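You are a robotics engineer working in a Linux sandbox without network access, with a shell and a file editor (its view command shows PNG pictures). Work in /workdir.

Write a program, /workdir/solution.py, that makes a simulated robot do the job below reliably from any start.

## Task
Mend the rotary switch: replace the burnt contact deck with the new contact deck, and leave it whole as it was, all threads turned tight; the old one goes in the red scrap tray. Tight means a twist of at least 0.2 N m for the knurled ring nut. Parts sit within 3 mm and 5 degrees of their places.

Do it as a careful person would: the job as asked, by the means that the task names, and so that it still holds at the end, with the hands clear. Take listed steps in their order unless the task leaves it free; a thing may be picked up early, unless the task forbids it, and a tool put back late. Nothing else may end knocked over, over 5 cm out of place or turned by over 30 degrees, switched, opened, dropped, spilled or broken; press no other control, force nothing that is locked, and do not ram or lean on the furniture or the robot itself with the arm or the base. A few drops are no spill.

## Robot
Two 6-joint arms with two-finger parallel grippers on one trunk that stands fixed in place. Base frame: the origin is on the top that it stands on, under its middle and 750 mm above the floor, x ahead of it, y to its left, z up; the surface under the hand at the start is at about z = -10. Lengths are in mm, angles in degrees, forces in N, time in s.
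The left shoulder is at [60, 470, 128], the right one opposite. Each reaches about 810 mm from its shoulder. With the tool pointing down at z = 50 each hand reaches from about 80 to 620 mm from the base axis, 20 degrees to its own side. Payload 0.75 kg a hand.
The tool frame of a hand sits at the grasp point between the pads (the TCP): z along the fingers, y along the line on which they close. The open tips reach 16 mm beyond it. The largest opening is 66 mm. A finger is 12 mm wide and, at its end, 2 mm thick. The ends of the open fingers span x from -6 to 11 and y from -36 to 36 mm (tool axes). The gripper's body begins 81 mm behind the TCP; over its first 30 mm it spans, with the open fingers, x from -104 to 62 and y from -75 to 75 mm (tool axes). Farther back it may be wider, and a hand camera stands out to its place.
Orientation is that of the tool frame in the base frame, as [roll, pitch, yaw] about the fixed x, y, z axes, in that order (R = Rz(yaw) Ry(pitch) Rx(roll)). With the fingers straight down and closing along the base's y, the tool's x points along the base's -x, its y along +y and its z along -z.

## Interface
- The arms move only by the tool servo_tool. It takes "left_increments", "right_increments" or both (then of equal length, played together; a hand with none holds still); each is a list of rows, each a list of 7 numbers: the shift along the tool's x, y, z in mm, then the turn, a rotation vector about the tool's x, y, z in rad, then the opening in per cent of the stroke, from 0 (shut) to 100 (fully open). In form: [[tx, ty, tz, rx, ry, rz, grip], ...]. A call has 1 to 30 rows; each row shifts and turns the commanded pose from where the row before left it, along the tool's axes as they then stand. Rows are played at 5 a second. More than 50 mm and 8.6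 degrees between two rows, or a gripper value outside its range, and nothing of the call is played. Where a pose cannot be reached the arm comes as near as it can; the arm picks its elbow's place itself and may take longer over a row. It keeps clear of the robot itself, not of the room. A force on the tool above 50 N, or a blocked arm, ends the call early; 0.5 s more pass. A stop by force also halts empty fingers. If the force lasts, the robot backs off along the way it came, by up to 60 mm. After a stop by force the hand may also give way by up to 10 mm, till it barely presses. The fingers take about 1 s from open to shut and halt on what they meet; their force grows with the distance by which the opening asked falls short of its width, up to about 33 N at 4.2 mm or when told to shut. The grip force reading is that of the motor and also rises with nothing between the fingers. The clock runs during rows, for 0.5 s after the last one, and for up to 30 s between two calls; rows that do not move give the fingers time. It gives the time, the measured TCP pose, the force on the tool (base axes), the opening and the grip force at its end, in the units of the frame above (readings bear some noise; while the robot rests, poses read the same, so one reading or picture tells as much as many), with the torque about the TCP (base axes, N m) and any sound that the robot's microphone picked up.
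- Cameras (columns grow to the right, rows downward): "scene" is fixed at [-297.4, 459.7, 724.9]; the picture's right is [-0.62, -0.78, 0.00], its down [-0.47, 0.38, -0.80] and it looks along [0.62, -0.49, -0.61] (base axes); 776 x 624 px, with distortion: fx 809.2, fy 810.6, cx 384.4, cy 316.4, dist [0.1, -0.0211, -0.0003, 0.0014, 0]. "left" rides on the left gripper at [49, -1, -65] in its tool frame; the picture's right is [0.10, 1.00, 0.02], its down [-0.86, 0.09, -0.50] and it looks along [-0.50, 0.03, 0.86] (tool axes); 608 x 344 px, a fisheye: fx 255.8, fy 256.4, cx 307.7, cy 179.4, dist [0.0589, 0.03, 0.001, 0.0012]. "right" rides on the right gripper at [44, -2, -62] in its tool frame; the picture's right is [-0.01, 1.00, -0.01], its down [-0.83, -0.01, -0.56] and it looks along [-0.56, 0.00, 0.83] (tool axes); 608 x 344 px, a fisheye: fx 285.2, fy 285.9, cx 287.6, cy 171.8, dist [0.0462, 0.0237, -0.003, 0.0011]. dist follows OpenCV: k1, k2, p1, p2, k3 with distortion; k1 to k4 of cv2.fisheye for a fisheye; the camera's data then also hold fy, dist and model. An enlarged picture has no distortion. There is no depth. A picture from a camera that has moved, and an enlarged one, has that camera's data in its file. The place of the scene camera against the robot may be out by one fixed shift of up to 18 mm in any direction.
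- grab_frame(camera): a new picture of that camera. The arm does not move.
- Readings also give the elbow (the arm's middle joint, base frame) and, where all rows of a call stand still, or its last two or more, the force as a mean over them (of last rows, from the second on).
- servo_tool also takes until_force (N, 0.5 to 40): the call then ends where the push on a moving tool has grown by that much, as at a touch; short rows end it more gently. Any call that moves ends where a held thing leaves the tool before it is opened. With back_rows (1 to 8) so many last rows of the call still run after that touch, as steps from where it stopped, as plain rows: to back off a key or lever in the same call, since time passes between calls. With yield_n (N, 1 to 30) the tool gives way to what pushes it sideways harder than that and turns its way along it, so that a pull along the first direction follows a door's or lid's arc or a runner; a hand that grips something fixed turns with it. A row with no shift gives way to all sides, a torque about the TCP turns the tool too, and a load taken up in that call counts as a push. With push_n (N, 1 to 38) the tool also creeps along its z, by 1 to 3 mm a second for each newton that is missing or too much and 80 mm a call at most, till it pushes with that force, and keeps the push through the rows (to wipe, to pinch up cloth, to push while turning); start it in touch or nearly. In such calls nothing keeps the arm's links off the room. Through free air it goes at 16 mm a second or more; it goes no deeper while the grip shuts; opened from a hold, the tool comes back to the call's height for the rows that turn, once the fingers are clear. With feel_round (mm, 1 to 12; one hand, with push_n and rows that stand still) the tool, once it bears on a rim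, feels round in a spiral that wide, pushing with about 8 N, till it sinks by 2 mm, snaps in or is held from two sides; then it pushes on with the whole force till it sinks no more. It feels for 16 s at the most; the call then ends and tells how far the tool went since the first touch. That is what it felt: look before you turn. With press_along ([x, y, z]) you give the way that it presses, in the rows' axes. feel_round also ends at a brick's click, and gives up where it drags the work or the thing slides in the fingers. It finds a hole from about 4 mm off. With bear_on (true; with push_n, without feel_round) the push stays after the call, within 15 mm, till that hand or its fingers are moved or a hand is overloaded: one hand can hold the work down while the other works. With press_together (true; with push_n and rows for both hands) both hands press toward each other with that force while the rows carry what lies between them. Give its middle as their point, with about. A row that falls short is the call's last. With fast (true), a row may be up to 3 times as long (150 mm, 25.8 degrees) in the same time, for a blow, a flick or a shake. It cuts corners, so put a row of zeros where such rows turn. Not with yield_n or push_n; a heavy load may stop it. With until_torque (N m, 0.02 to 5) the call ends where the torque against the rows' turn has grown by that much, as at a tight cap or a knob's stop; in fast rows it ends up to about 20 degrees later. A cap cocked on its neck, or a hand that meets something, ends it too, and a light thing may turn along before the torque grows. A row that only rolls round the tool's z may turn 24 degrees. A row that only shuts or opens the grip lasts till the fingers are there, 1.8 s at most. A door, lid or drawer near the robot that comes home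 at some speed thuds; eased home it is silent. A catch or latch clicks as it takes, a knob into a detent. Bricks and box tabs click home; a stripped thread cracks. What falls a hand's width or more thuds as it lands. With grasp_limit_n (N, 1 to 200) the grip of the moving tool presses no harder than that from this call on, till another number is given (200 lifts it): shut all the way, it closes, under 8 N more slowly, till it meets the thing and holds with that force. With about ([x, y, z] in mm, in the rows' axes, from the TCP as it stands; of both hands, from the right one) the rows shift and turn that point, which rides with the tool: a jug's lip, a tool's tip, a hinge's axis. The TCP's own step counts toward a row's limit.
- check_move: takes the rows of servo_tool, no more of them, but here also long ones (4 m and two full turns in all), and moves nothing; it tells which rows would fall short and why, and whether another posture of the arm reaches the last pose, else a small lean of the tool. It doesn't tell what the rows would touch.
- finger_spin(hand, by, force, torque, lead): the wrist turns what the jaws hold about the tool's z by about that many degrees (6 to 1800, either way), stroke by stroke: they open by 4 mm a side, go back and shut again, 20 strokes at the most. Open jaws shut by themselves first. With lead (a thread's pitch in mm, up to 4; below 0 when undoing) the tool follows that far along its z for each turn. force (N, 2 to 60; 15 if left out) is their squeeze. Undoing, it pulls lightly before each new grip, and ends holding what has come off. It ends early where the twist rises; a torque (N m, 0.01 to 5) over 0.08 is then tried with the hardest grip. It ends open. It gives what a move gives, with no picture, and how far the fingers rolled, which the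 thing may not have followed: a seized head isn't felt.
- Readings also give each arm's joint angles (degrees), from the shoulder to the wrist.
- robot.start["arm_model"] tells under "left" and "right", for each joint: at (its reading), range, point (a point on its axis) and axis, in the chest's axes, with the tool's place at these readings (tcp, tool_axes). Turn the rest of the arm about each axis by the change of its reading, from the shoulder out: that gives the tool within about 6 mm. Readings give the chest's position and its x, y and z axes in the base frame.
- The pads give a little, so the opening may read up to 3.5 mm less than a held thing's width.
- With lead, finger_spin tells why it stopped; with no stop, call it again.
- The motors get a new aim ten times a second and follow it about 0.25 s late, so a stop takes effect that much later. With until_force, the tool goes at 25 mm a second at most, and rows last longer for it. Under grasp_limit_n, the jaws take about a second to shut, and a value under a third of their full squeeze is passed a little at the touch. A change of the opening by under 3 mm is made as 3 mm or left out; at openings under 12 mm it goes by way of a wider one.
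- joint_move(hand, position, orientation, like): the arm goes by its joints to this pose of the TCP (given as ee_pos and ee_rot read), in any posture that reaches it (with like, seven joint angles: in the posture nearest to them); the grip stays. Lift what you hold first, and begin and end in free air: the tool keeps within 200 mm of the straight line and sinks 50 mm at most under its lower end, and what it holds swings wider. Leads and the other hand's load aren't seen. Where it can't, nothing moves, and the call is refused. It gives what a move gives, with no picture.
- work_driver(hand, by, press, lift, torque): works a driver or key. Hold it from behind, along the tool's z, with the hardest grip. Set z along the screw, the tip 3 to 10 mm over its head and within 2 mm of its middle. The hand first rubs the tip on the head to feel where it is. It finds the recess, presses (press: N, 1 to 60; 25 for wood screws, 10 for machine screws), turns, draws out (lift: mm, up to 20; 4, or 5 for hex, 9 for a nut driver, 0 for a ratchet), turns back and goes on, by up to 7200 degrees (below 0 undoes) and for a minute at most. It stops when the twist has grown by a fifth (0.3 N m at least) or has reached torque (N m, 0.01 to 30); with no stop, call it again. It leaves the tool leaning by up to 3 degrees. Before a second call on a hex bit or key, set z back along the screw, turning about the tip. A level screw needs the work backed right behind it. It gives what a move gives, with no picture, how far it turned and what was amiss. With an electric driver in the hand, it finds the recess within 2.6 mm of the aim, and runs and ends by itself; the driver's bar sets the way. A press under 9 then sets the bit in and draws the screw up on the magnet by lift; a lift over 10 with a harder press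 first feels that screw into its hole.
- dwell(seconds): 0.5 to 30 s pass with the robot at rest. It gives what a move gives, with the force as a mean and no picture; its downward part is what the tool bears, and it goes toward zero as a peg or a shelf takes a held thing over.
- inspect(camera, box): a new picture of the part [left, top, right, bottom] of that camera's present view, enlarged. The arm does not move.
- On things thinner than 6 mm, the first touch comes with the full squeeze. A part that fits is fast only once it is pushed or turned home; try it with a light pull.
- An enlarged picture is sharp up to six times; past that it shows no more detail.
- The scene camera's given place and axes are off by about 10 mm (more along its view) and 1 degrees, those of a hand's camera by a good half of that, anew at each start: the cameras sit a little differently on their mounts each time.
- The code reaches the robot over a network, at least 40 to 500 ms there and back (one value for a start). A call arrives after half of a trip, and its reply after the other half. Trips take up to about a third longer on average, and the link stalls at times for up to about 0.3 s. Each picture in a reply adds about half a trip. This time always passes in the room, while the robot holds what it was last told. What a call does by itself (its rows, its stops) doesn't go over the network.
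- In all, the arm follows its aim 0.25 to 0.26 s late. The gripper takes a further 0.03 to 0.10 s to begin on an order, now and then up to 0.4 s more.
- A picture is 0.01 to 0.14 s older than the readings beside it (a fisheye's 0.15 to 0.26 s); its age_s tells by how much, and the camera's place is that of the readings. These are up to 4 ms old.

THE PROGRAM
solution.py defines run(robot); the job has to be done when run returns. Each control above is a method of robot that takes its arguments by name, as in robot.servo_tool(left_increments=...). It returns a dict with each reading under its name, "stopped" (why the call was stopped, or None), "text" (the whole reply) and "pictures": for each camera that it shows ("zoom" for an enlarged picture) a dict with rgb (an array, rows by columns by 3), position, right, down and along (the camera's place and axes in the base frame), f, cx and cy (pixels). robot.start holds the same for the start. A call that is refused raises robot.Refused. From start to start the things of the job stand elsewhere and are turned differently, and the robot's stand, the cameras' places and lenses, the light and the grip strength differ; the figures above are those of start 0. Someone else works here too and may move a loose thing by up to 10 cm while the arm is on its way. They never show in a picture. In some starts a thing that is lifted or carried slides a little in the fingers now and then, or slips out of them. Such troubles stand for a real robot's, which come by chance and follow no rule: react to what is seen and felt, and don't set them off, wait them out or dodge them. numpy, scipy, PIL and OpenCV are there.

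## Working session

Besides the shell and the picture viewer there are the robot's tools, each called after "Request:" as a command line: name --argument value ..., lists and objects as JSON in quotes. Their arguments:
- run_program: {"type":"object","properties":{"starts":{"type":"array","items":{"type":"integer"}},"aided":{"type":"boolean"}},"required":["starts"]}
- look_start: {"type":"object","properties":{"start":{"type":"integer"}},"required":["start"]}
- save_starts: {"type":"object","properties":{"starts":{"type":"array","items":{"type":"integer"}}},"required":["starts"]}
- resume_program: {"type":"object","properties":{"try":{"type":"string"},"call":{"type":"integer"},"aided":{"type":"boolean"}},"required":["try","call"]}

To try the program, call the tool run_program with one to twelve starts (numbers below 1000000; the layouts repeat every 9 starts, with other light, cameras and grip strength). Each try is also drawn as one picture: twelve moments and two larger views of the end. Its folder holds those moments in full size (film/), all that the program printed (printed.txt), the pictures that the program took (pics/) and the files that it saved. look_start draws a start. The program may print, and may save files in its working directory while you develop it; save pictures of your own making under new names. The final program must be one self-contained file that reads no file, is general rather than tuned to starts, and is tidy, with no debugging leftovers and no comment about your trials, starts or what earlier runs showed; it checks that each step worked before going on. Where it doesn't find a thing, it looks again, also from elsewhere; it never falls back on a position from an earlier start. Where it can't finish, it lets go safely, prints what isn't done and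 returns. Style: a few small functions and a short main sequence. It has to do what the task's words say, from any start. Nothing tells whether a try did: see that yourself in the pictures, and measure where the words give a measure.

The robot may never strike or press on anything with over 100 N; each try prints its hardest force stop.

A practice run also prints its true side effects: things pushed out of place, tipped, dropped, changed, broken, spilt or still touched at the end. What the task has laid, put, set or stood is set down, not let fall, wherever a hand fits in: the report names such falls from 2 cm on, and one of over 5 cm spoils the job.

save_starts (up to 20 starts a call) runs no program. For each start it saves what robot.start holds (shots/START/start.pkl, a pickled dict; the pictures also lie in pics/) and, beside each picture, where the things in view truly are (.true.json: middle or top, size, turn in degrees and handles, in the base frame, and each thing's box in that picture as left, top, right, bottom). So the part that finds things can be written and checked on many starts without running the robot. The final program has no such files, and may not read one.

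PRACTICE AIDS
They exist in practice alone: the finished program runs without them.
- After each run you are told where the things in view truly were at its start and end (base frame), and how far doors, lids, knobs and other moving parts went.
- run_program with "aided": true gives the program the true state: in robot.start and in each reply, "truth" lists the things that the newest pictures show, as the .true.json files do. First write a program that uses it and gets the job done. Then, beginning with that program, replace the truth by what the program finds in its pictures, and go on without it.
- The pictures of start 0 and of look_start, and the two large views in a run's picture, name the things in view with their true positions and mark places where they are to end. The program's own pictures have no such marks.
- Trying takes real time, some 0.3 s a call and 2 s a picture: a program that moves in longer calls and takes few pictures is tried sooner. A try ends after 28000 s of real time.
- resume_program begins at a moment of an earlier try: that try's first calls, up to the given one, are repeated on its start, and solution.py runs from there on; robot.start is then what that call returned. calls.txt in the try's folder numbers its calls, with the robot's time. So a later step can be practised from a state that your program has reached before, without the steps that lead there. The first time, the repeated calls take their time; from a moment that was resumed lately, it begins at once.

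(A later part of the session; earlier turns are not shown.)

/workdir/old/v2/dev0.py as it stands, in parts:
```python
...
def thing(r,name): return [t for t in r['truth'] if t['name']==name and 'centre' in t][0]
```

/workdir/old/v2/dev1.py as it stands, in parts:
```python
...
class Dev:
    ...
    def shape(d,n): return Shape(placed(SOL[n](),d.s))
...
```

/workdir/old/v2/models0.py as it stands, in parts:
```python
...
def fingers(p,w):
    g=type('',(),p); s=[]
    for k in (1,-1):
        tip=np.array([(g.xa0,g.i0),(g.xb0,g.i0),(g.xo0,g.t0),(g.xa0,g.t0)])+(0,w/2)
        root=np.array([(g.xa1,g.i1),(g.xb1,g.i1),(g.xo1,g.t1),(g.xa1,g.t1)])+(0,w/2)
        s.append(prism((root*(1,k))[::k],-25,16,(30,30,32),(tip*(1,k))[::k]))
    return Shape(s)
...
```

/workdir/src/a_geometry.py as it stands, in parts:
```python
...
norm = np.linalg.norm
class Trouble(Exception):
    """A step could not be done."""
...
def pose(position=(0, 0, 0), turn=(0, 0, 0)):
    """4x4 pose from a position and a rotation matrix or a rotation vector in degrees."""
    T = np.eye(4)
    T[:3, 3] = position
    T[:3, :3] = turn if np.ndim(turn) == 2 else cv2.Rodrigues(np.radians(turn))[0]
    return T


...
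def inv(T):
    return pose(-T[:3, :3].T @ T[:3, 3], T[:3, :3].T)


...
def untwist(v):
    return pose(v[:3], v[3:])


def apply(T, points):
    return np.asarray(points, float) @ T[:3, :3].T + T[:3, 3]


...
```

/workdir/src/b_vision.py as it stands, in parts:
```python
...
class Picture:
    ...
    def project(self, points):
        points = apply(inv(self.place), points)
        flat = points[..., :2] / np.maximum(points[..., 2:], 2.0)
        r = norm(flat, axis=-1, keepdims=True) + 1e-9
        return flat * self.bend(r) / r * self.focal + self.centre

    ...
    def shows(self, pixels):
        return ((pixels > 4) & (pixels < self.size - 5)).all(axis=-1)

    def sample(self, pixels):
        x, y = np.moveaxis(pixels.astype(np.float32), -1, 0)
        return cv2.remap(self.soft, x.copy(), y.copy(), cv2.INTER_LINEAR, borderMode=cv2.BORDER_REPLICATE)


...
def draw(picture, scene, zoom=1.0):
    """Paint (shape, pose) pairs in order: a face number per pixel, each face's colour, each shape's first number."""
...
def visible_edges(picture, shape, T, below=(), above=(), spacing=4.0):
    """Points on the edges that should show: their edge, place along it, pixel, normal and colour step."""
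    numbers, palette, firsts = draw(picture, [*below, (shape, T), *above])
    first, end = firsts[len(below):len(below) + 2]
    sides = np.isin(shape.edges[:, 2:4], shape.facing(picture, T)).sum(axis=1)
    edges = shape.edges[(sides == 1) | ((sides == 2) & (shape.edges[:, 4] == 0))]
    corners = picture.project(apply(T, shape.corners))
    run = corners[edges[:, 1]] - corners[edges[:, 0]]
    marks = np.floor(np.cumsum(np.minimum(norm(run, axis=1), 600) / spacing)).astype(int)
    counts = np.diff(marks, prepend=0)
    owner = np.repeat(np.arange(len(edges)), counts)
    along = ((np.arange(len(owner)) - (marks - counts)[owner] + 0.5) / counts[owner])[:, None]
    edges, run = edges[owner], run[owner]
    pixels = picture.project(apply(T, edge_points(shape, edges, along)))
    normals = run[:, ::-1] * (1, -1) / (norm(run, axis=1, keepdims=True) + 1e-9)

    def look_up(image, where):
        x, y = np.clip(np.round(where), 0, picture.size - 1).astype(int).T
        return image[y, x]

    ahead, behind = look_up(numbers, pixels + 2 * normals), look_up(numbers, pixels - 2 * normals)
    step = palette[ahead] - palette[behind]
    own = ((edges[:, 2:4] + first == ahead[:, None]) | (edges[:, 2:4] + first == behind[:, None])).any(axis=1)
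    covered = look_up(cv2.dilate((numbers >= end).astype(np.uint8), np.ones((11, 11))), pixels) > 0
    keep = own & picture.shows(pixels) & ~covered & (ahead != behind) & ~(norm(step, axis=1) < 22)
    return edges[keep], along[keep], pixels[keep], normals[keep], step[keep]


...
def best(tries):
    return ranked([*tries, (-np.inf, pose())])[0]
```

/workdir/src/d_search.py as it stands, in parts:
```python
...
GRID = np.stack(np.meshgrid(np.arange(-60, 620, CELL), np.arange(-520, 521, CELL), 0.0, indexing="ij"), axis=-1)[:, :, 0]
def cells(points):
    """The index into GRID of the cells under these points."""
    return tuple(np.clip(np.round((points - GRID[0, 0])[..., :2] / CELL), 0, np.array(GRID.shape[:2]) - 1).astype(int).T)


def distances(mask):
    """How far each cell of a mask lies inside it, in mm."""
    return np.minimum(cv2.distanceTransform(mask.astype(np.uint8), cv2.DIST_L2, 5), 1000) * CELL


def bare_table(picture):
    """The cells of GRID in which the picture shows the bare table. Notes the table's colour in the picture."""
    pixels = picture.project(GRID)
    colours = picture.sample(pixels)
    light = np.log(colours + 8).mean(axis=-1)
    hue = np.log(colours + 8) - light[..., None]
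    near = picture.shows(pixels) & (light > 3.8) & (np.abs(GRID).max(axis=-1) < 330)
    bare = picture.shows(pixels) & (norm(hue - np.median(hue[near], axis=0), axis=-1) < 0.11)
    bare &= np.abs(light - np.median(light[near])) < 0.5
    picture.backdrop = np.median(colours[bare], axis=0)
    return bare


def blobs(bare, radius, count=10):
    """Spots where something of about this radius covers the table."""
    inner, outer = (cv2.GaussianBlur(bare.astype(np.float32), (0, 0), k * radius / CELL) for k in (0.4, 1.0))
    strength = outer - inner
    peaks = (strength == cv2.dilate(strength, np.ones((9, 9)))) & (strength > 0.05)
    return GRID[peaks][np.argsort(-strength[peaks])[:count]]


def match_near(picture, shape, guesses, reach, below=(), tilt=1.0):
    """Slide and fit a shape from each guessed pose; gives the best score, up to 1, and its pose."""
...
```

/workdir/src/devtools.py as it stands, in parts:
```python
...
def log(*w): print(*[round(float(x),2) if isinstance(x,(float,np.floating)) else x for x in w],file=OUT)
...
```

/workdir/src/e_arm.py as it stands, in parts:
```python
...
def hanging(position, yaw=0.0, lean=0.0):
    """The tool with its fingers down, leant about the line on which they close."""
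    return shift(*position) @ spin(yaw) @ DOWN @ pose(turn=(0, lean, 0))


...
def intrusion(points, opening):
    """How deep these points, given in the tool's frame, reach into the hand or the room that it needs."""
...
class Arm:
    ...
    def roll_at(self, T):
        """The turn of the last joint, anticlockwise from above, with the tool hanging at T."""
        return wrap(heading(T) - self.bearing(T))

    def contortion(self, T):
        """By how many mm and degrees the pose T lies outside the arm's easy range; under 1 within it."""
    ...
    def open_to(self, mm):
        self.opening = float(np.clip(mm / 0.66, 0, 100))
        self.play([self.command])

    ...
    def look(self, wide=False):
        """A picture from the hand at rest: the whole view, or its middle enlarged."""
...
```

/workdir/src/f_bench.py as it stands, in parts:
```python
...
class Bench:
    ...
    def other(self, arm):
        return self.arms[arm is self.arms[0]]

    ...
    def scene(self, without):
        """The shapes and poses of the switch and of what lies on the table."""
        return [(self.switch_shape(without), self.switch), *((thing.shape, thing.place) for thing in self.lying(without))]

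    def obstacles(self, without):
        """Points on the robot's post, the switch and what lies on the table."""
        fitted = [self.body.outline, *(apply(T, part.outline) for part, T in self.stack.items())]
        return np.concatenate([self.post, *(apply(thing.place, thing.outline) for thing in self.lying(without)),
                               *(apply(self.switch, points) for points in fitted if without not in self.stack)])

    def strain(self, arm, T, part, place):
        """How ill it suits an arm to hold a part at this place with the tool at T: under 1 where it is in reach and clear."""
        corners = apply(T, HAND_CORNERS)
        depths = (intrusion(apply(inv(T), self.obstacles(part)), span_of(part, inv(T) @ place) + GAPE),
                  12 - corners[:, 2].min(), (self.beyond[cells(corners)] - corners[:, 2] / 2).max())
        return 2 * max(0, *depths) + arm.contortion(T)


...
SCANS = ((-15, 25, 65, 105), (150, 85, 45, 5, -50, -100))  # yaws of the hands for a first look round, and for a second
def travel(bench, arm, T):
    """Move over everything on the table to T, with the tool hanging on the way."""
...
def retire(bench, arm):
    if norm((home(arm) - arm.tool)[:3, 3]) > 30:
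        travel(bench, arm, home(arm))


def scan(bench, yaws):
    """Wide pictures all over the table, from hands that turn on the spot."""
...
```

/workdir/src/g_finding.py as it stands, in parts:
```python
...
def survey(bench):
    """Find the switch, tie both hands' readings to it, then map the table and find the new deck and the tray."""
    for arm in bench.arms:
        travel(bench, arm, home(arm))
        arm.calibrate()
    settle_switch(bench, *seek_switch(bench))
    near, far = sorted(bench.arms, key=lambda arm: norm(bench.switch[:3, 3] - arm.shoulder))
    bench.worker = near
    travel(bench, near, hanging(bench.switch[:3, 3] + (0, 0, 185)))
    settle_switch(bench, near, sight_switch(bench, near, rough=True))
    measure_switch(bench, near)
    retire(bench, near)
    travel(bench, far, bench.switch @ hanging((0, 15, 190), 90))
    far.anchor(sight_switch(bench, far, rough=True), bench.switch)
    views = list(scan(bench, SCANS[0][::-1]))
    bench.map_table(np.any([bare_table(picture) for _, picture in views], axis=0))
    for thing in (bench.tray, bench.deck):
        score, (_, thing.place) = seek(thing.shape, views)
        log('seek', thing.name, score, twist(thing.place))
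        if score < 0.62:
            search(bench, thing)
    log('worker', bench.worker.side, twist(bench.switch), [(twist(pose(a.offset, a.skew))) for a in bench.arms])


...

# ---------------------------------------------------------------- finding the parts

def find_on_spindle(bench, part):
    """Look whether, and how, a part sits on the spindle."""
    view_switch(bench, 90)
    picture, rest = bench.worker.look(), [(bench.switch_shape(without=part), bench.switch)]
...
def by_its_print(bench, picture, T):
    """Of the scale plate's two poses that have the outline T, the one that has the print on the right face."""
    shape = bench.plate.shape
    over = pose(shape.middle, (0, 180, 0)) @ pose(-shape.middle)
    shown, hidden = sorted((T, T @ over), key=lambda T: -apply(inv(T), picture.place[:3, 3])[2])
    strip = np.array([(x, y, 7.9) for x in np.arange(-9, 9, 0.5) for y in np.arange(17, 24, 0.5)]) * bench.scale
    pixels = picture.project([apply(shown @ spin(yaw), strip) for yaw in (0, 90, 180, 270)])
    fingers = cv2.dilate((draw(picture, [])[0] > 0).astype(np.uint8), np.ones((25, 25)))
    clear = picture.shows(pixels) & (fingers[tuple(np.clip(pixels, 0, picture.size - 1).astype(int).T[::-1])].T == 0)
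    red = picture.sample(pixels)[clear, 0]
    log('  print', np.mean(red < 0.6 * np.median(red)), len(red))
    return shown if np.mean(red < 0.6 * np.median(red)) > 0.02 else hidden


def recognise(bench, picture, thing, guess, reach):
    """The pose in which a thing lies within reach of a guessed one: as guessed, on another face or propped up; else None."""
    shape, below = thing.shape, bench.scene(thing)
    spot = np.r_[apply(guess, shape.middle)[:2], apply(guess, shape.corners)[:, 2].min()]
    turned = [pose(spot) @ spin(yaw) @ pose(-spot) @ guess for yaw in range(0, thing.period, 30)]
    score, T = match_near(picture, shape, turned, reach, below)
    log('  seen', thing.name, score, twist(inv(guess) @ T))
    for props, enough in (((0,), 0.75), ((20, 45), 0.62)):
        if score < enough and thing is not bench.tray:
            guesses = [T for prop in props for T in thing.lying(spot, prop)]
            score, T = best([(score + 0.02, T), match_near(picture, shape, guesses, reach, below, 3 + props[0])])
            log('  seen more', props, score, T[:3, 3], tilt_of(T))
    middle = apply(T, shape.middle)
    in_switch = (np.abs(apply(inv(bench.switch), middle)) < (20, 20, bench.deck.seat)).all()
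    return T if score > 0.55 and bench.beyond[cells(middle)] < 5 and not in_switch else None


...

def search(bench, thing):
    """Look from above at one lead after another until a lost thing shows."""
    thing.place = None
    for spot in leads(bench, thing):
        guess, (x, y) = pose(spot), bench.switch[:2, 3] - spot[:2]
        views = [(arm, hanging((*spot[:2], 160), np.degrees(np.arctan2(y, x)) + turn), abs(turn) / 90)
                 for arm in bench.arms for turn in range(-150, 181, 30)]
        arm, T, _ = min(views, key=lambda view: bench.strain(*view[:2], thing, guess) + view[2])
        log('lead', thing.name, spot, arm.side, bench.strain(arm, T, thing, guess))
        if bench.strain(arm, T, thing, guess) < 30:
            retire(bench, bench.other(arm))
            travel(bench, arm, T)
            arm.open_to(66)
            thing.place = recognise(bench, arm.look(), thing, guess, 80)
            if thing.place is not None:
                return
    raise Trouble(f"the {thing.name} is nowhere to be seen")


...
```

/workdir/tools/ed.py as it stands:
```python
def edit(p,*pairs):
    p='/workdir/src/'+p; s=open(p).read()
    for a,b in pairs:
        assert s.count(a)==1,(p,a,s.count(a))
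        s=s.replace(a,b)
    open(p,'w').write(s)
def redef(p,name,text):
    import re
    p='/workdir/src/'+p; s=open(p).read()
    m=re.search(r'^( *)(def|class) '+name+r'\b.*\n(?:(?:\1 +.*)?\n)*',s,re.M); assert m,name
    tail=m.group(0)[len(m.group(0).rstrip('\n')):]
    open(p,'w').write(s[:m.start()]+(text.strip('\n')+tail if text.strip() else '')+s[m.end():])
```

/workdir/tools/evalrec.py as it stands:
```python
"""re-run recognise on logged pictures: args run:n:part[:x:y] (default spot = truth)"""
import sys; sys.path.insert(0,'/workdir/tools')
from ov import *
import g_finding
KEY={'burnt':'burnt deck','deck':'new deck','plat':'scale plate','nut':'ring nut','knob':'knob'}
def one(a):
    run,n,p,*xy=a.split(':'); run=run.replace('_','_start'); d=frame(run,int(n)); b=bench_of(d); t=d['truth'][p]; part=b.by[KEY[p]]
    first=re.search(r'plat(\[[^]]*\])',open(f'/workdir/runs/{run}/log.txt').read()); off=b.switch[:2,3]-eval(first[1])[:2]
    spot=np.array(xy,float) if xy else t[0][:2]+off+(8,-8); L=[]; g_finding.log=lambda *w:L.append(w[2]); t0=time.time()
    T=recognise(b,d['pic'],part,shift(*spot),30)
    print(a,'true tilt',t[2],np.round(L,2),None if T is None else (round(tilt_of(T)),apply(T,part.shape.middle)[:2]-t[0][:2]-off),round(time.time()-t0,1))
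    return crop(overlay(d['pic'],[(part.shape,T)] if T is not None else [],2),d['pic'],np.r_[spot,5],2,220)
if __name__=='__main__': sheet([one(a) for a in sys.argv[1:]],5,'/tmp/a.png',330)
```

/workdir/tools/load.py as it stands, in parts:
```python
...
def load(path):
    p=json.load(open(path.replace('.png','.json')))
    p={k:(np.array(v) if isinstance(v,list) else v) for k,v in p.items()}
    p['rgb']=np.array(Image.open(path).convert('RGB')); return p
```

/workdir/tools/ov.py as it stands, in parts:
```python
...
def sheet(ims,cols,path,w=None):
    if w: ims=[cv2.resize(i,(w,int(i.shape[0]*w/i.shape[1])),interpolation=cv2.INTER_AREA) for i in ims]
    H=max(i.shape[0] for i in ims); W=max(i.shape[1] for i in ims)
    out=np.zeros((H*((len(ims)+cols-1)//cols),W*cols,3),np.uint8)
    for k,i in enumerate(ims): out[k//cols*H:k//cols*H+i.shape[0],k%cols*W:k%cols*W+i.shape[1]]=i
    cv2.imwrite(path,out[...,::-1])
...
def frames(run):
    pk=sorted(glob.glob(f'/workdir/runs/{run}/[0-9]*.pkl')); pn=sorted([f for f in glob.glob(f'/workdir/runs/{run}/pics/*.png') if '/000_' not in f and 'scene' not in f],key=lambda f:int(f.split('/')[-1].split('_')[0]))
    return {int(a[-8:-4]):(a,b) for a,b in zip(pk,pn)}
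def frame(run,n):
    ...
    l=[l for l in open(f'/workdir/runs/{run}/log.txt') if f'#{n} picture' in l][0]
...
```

```bash
cd /workdir && python - <<'E'
import sys; sys.path.insert(0,'tools')
from ed import *
edit('b_vision.py',('''    def sample(self, pixels):''','''    def index(self, pixels):
        return tuple(np.moveaxis(np.clip(np.round(pixels), 0, self.size - 1).astype(int), -1, 0)[::-1])

    def sample(self, pixels):'''),
('''
    def look_up(image, where):
        x, y = np.clip(np.round(where), 0, picture.size - 1).astype(int).T
        return image[y, x]

    ahead, behind = look_up(numbers, pixels + 2 * normals), look_up(numbers, pixels - 2 * normals)''','''    ahead, behind = numbers[picture.index(pixels + 2 * normals)], numbers[picture.index(pixels - 2 * normals)]'''),
("    covered = look_up(cv2.dilate((numbers >= end).astype(np.uint8), np.ones((11, 11))), pixels) > 0","    covered = cv2.dilate((numbers >= end).astype(np.uint8), np.ones((11, 11)))[picture.index(pixels)] > 0"))
edit('g_finding.py',("(fingers[tuple(np.clip(pixels, 0, picture.size - 1).astype(int).T[::-1])].T == 0)","(fingers[picture.index(pixels)] == 0)"),
("(((0,), 0.75), ((20, 45), 0.62))","(((0,), 0.84), ((20, 45), 0.68))"),
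("            score, T = best([(score + 0.02, T), match_near(picture, shape, guesses, reach, below, 3 + props[0])])","            other, otherwise = match_near(picture, shape, guesses, reach, below, 3 + props[0])\n            score, T = (other, otherwise) if other > score + 0.03 else (score, T)"),
("log('  seen more', props, score,","log('  seen more', props, other,"))
edit('d_search.py',("def bare_table(picture):","def bare_table(picture, likely=np.abs(GRID).max(axis=-1) < 330):"),("(light > 3.8) & (np.abs(GRID).max(axis=-1) < 330)","(light > 3.8) & likely"))
redef('g_finding.py','leads','''
def strangers(bench, thing, pictures):
    """The spots nearest to where a thing was lost at which the pictures show something unknown on the table."""
    spots = []
    for picture in pictures:
        pixels, known = picture.project(GRID), draw(picture, bench.scene(thing))[0] > 0
        table = picture.shows(pixels) & ~known[picture.index(pixels)] & (bench.beyond < 0) & (norm(GRID, axis=-1) > 56)
        for spot in blobs(bare_table(picture, table) | (distances(table) < 10), thing.shape.radius):
            if norm(spot - thing.lost_at) < ROAM and all(norm(spot - other) > 30 for other in spots):
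                spots.append(spot)
    log('  strangers', *spots)
    return sorted(spots, key=lambda spot: norm(spot - thing.lost_at))[:4]


def look_over(bench, thing, spot):
    """Bring an open hand high over a spot, its camera on the side away from the switch; None if neither gets there."""
    x, y = bench.switch[:2, 3] - spot[:2]
    views = [(abs(turn) / 90, hanging((*spot[:2], 160), np.degrees(np.arctan2(y, x)) + turn)) for turn in range(-150, 181, 30)]
    cost, arm, T = min(((cost + bench.strain(arm, T, thing, pose(spot)), arm, T) for cost, T in views for arm in bench.arms),
                       key=lambda view: view[0])
    log('lead', thing.name, spot, arm.side, cost)
    if cost > 45:
        return None
    retire(bench, bench.other(arm))
    travel(bench, arm, T)
    arm.open_to(66)
    return arm


def leads(bench, thing):
    """Spots where a lost thing may be: where something unknown covers the table, or on what is known."""
    beside = apply(bench.switch, [(0, -45, 6), (48, 0, 6), (0, 45, 6), (-48, 0, 6), (0, 0, thing.seat)])
    hiding = sorted([*beside, *(T[:3, 3] for _, T in bench.scene(thing)[1:])], key=lambda spot: norm(spot - thing.lost_at))
    arm = look_over(bench, thing, thing.lost_at)
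    yield from strangers(bench, thing, [arm.look(wide=True)] if arm else [])
    yield from [spot for spot in hiding if norm(spot - thing.lost_at) < 100]
    for yaws in SCANS:
        yield from strangers(bench, thing, [picture for _, picture in scan(bench, yaws)])
    yield from hiding
''')
redef('g_finding.py','search','''
def search(bench, thing):
    """Look from above at one lead after another until a lost thing shows."""
    thing.place = None
    for spot in leads(bench, thing):
        arm = look_over(bench, thing, spot)
        thing.place = recognise(bench, arm.look(), thing, pose(spot), 40) if arm else None
        if thing.place is not None:
            return
    raise Trouble(f"the {thing.name} is nowhere to be seen")
''')
edit('g_finding.py',("# ---------------------------------------------------------------- finding the parts\n","# ---------------------------------------------------------------- finding the parts\n\nROAM = 400.0  # how far from where it was lost a thing is looked for\n\n"),
("            search(bench, thing)\n    log('worker'","            thing.lost_at = np.array([bench.switch[0, 3], 0, 0])\n            search(bench, thing)\n    log('worker'"))
E
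cat > /tmp/t9.py <<'E'
import sys; sys.path.insert(0,'/workdir/tools')
from evalrec import *
import devtools
def state(run,n):
    k=max(k for k in (int(f.split('_')[-1][:-4]) for f in glob.glob(f'runs/{run}/state_*.bin')) if k<=n); return pickle.load(open(f'runs/{run}/state_{k}.bin','rb'))
if __name__=='__main__':
  for run,a,z,p in (('032_start47',433,459,'burnt'),('032_start47',612,638,'burnt'),('032_start46',275,301,'nut')):
    b=state(run,a); D=[frame(run,n) for n in frames(run) if a<=n<=z]; th=getattr(b,p); th.lost_at=np.array([270.,-100,0]); print(D[-1]['truth'].get(p))
    for d in D: strangers(b,th,[d['pic']])
  b=state('032_start49',973); k=b.knob; 
  for P in (untwist([251.6,240.6,13.2,135.6,16.7,-102.6]),k.place):
    T=P@hanging((0,0,20)-3*P[2,:3],0,62)@inv(TIP); c=apply(T,HAND_CORNERS)
    print(intrusion(apply(inv(T), b.obstacles(k)),60),12-c[:,2].min(),(b.beyond[cells(c)]-c[:,2]/2).max(),b.arms[0].contortion(T))
E
python /tmp/t9.py | tr -s ' '
```

```text
(array([ 315., -342., 9.]), -79.0, 31.0)
 strangers
 strangers [ 616. -220. 0.]
 strangers [ 320. -336. 0.] [ 432. -176. 0.] [ 340. -156. 0.] [ 496. -264. 0.] [ 616. -216. 0.] [ 376. -288. 0.] [-40. -60. 0.]
 strangers [ 320. -336. 0.] [-20. -84. 0.] [ -60. -128. 0.] [ 328. -156. 0.] [-60. -60. 0.] [ 380. -284. 0.]
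 strangers [ 328. -348. 0.] [352. 76. 0.]
 strangers [ 328. -344. 0.] [ 424. -160. 0.]
 strangers [-60. 72. 0.] [ -60. -152. 0.] [ 0. -88. 0.] [ 328. -328. 0.] [340. 96. 0.] [ 420. -152. 0.]
 strangers [-16. 84. 0.] [324. 96. 0.] [-60. 60. 0.] [ 424. -160. 0.] [ 616. -200. 0.]
(array([ 328., -361., -1.]), -156.0, 0.0)
 strangers
 strangers [ 616. -224. 0.]
 strangers [ 432. -176. 0.] [ 588. -216. 0.] [ 340. -156. 0.] [ 480. -236. 0.] [ 376. -292. 0.] [ 304. -324. 0.]
 strangers [ 328. -352. 0.] [ 336. -388. 0.] [-16. -84. 0.] [ -60. -132. 0.] [ 328. -160. 0.] [-60. -60. 0.] [ 376. -288. 0.]
 strangers [ 336. -364. 0.] [356. 80. 0.]
 strangers [ 340. -372. 0.] [ 424. -160. 0.]
 strangers [-60. 76. 0.] [ -60. -148. 0.] [ 0. -88. 0.] [340. 96. 0.] [ 420. -152. 0.] [ 348. -340. 0.]
 strangers [-16. 84. 0.] [324. 96. 0.] [ 616. -204. 0.] [ 424. -156. 0.] [ 616. -240. 0.]
(array([124., 32., -1.]), 107.0, 180.0)
 strangers [464. 248. 0.] [ 468. -140. 0.] [ 584. -272. 0.] [ 508. -160. 0.] [316. -16. 0.] [356. -12. 0.]
 strangers [460. 244. 0.] [ 164. -372. 0.] [116. 20. 0.] [ 4. -72. 0.] [ 556. -164. 0.] [ 180. -464. 0.] [ 616. -240. 0.] [ 228. -476. 0.]
 strangers [ 460. -132. 0.] [ 312. -136. 0.] [ 572. -288. 0.] [ 496. -196. 0.] [ 516. -220. 0.] [ 536. -244. 0.]
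 strangers [460. 248. 0.] [116. 32. 0.] [ 148. -356. 0.] [ 252. -124. 0.] [ 0. -344. 0.] [ -32. -348. 0.] [ 300. -132. 0.] [ -8. -72. 0.]
 strangers
 strangers [ 468. -136. 0.] [116. 48. 0.] [248. 164. 0.]
 strangers [340. 280. 0.] [460. 244. 0.] [252. 168. 0.] [-36. 64. 0.] [-60. 88. 0.] [-60. 44. 0.] [ 456. -120. 0.]
 strangers [320. 280. 0.] [104. 56. 0.] [ 460. -136. 0.] [ 604. -164. 0.] [-8. 72. 0.] [248. 164. 0.] [-60. 44. 0.]
-34.02800117731015 279.8673138638013 101.67007660963503 52.23603677078823
-44.66454029338152 278.83123623089153 120.39348447056045 56.571700861347125
```

```bash
cd /workdir && python - <<'E'
import sys; sys.path.insert(0,'tools')
from ed import *
edit('g_finding.py',("\nROAM = 400.0  # how far from where it was lost a thing is looked for\n\n",""),("if norm(spot - thing.lost_at) < ROAM and all(","if norm(spot) < 580 and all("))
E
python - <<'E'
import sys; sys.path.insert(0,'/tmp')
from t9 import *
b=state('032_start49',973); k=b.knob; 
for P in (untwist([251.6,240.6,13.2,135.6,16.7,-102.6]),k.place):
    T=P@hanging((0,0,20)-3*P[2,:3],0,-62)@inv(TIP); c=apply(T,HAND_CORNERS)
    print(intrusion(apply(inv(T), b.obstacles(k)),60),12-c[:,2].min(),(b.beyond[cells(c)]-c[:,2]/2).max(),b.arms[0].contortion(T),apply(T,b.arms[0].wrist)-b.arms[0].shoulder,b.arms[0].roll_at(T))
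sheet([cv2.imread(f)[...,::-1] for f in glob.glob('runs/032_start47/pics/000_scene.png')+[frames('032_start47')[n][1] for n in (456,459)]],3,'/tmp/a.png',600)
E
```

```text
-13.583917013039581 -3.4369715889843278 -96.16774848464974 0.40585551135971526 [  26.62 -270.4    31.24] -81.17110227194306
-11.203443341739728 11.922071261545245 -92.19702351897371 0.3889646293770264 [  16.97 -274.76   17.18] -77.79292587540529
```

View /tmp/a.png

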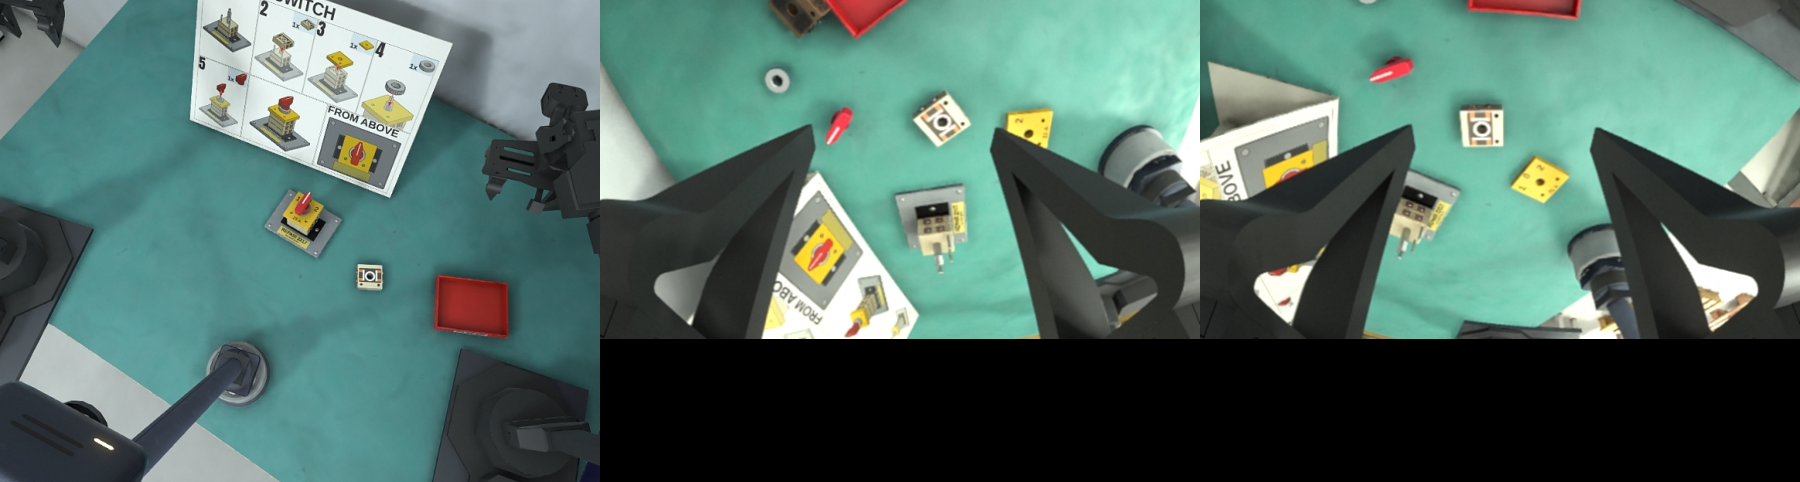

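```bash
cd /workdir && ls && wc -l src/*.py
```

```text
data
old
pics
runs
shots
solution.py
src
start0
tools
   65 src/a_geometry.py
  220 src/b_vision.py
  112 src/c_parts.py
   58 src/d_search.py
   51 src/devtools.py
  244 src/e_arm.py
  133 src/f_bench.py
  219 src/g_finding.py
  185 src/h_handling.py
  235 src/i_job.py
 1522 total
```

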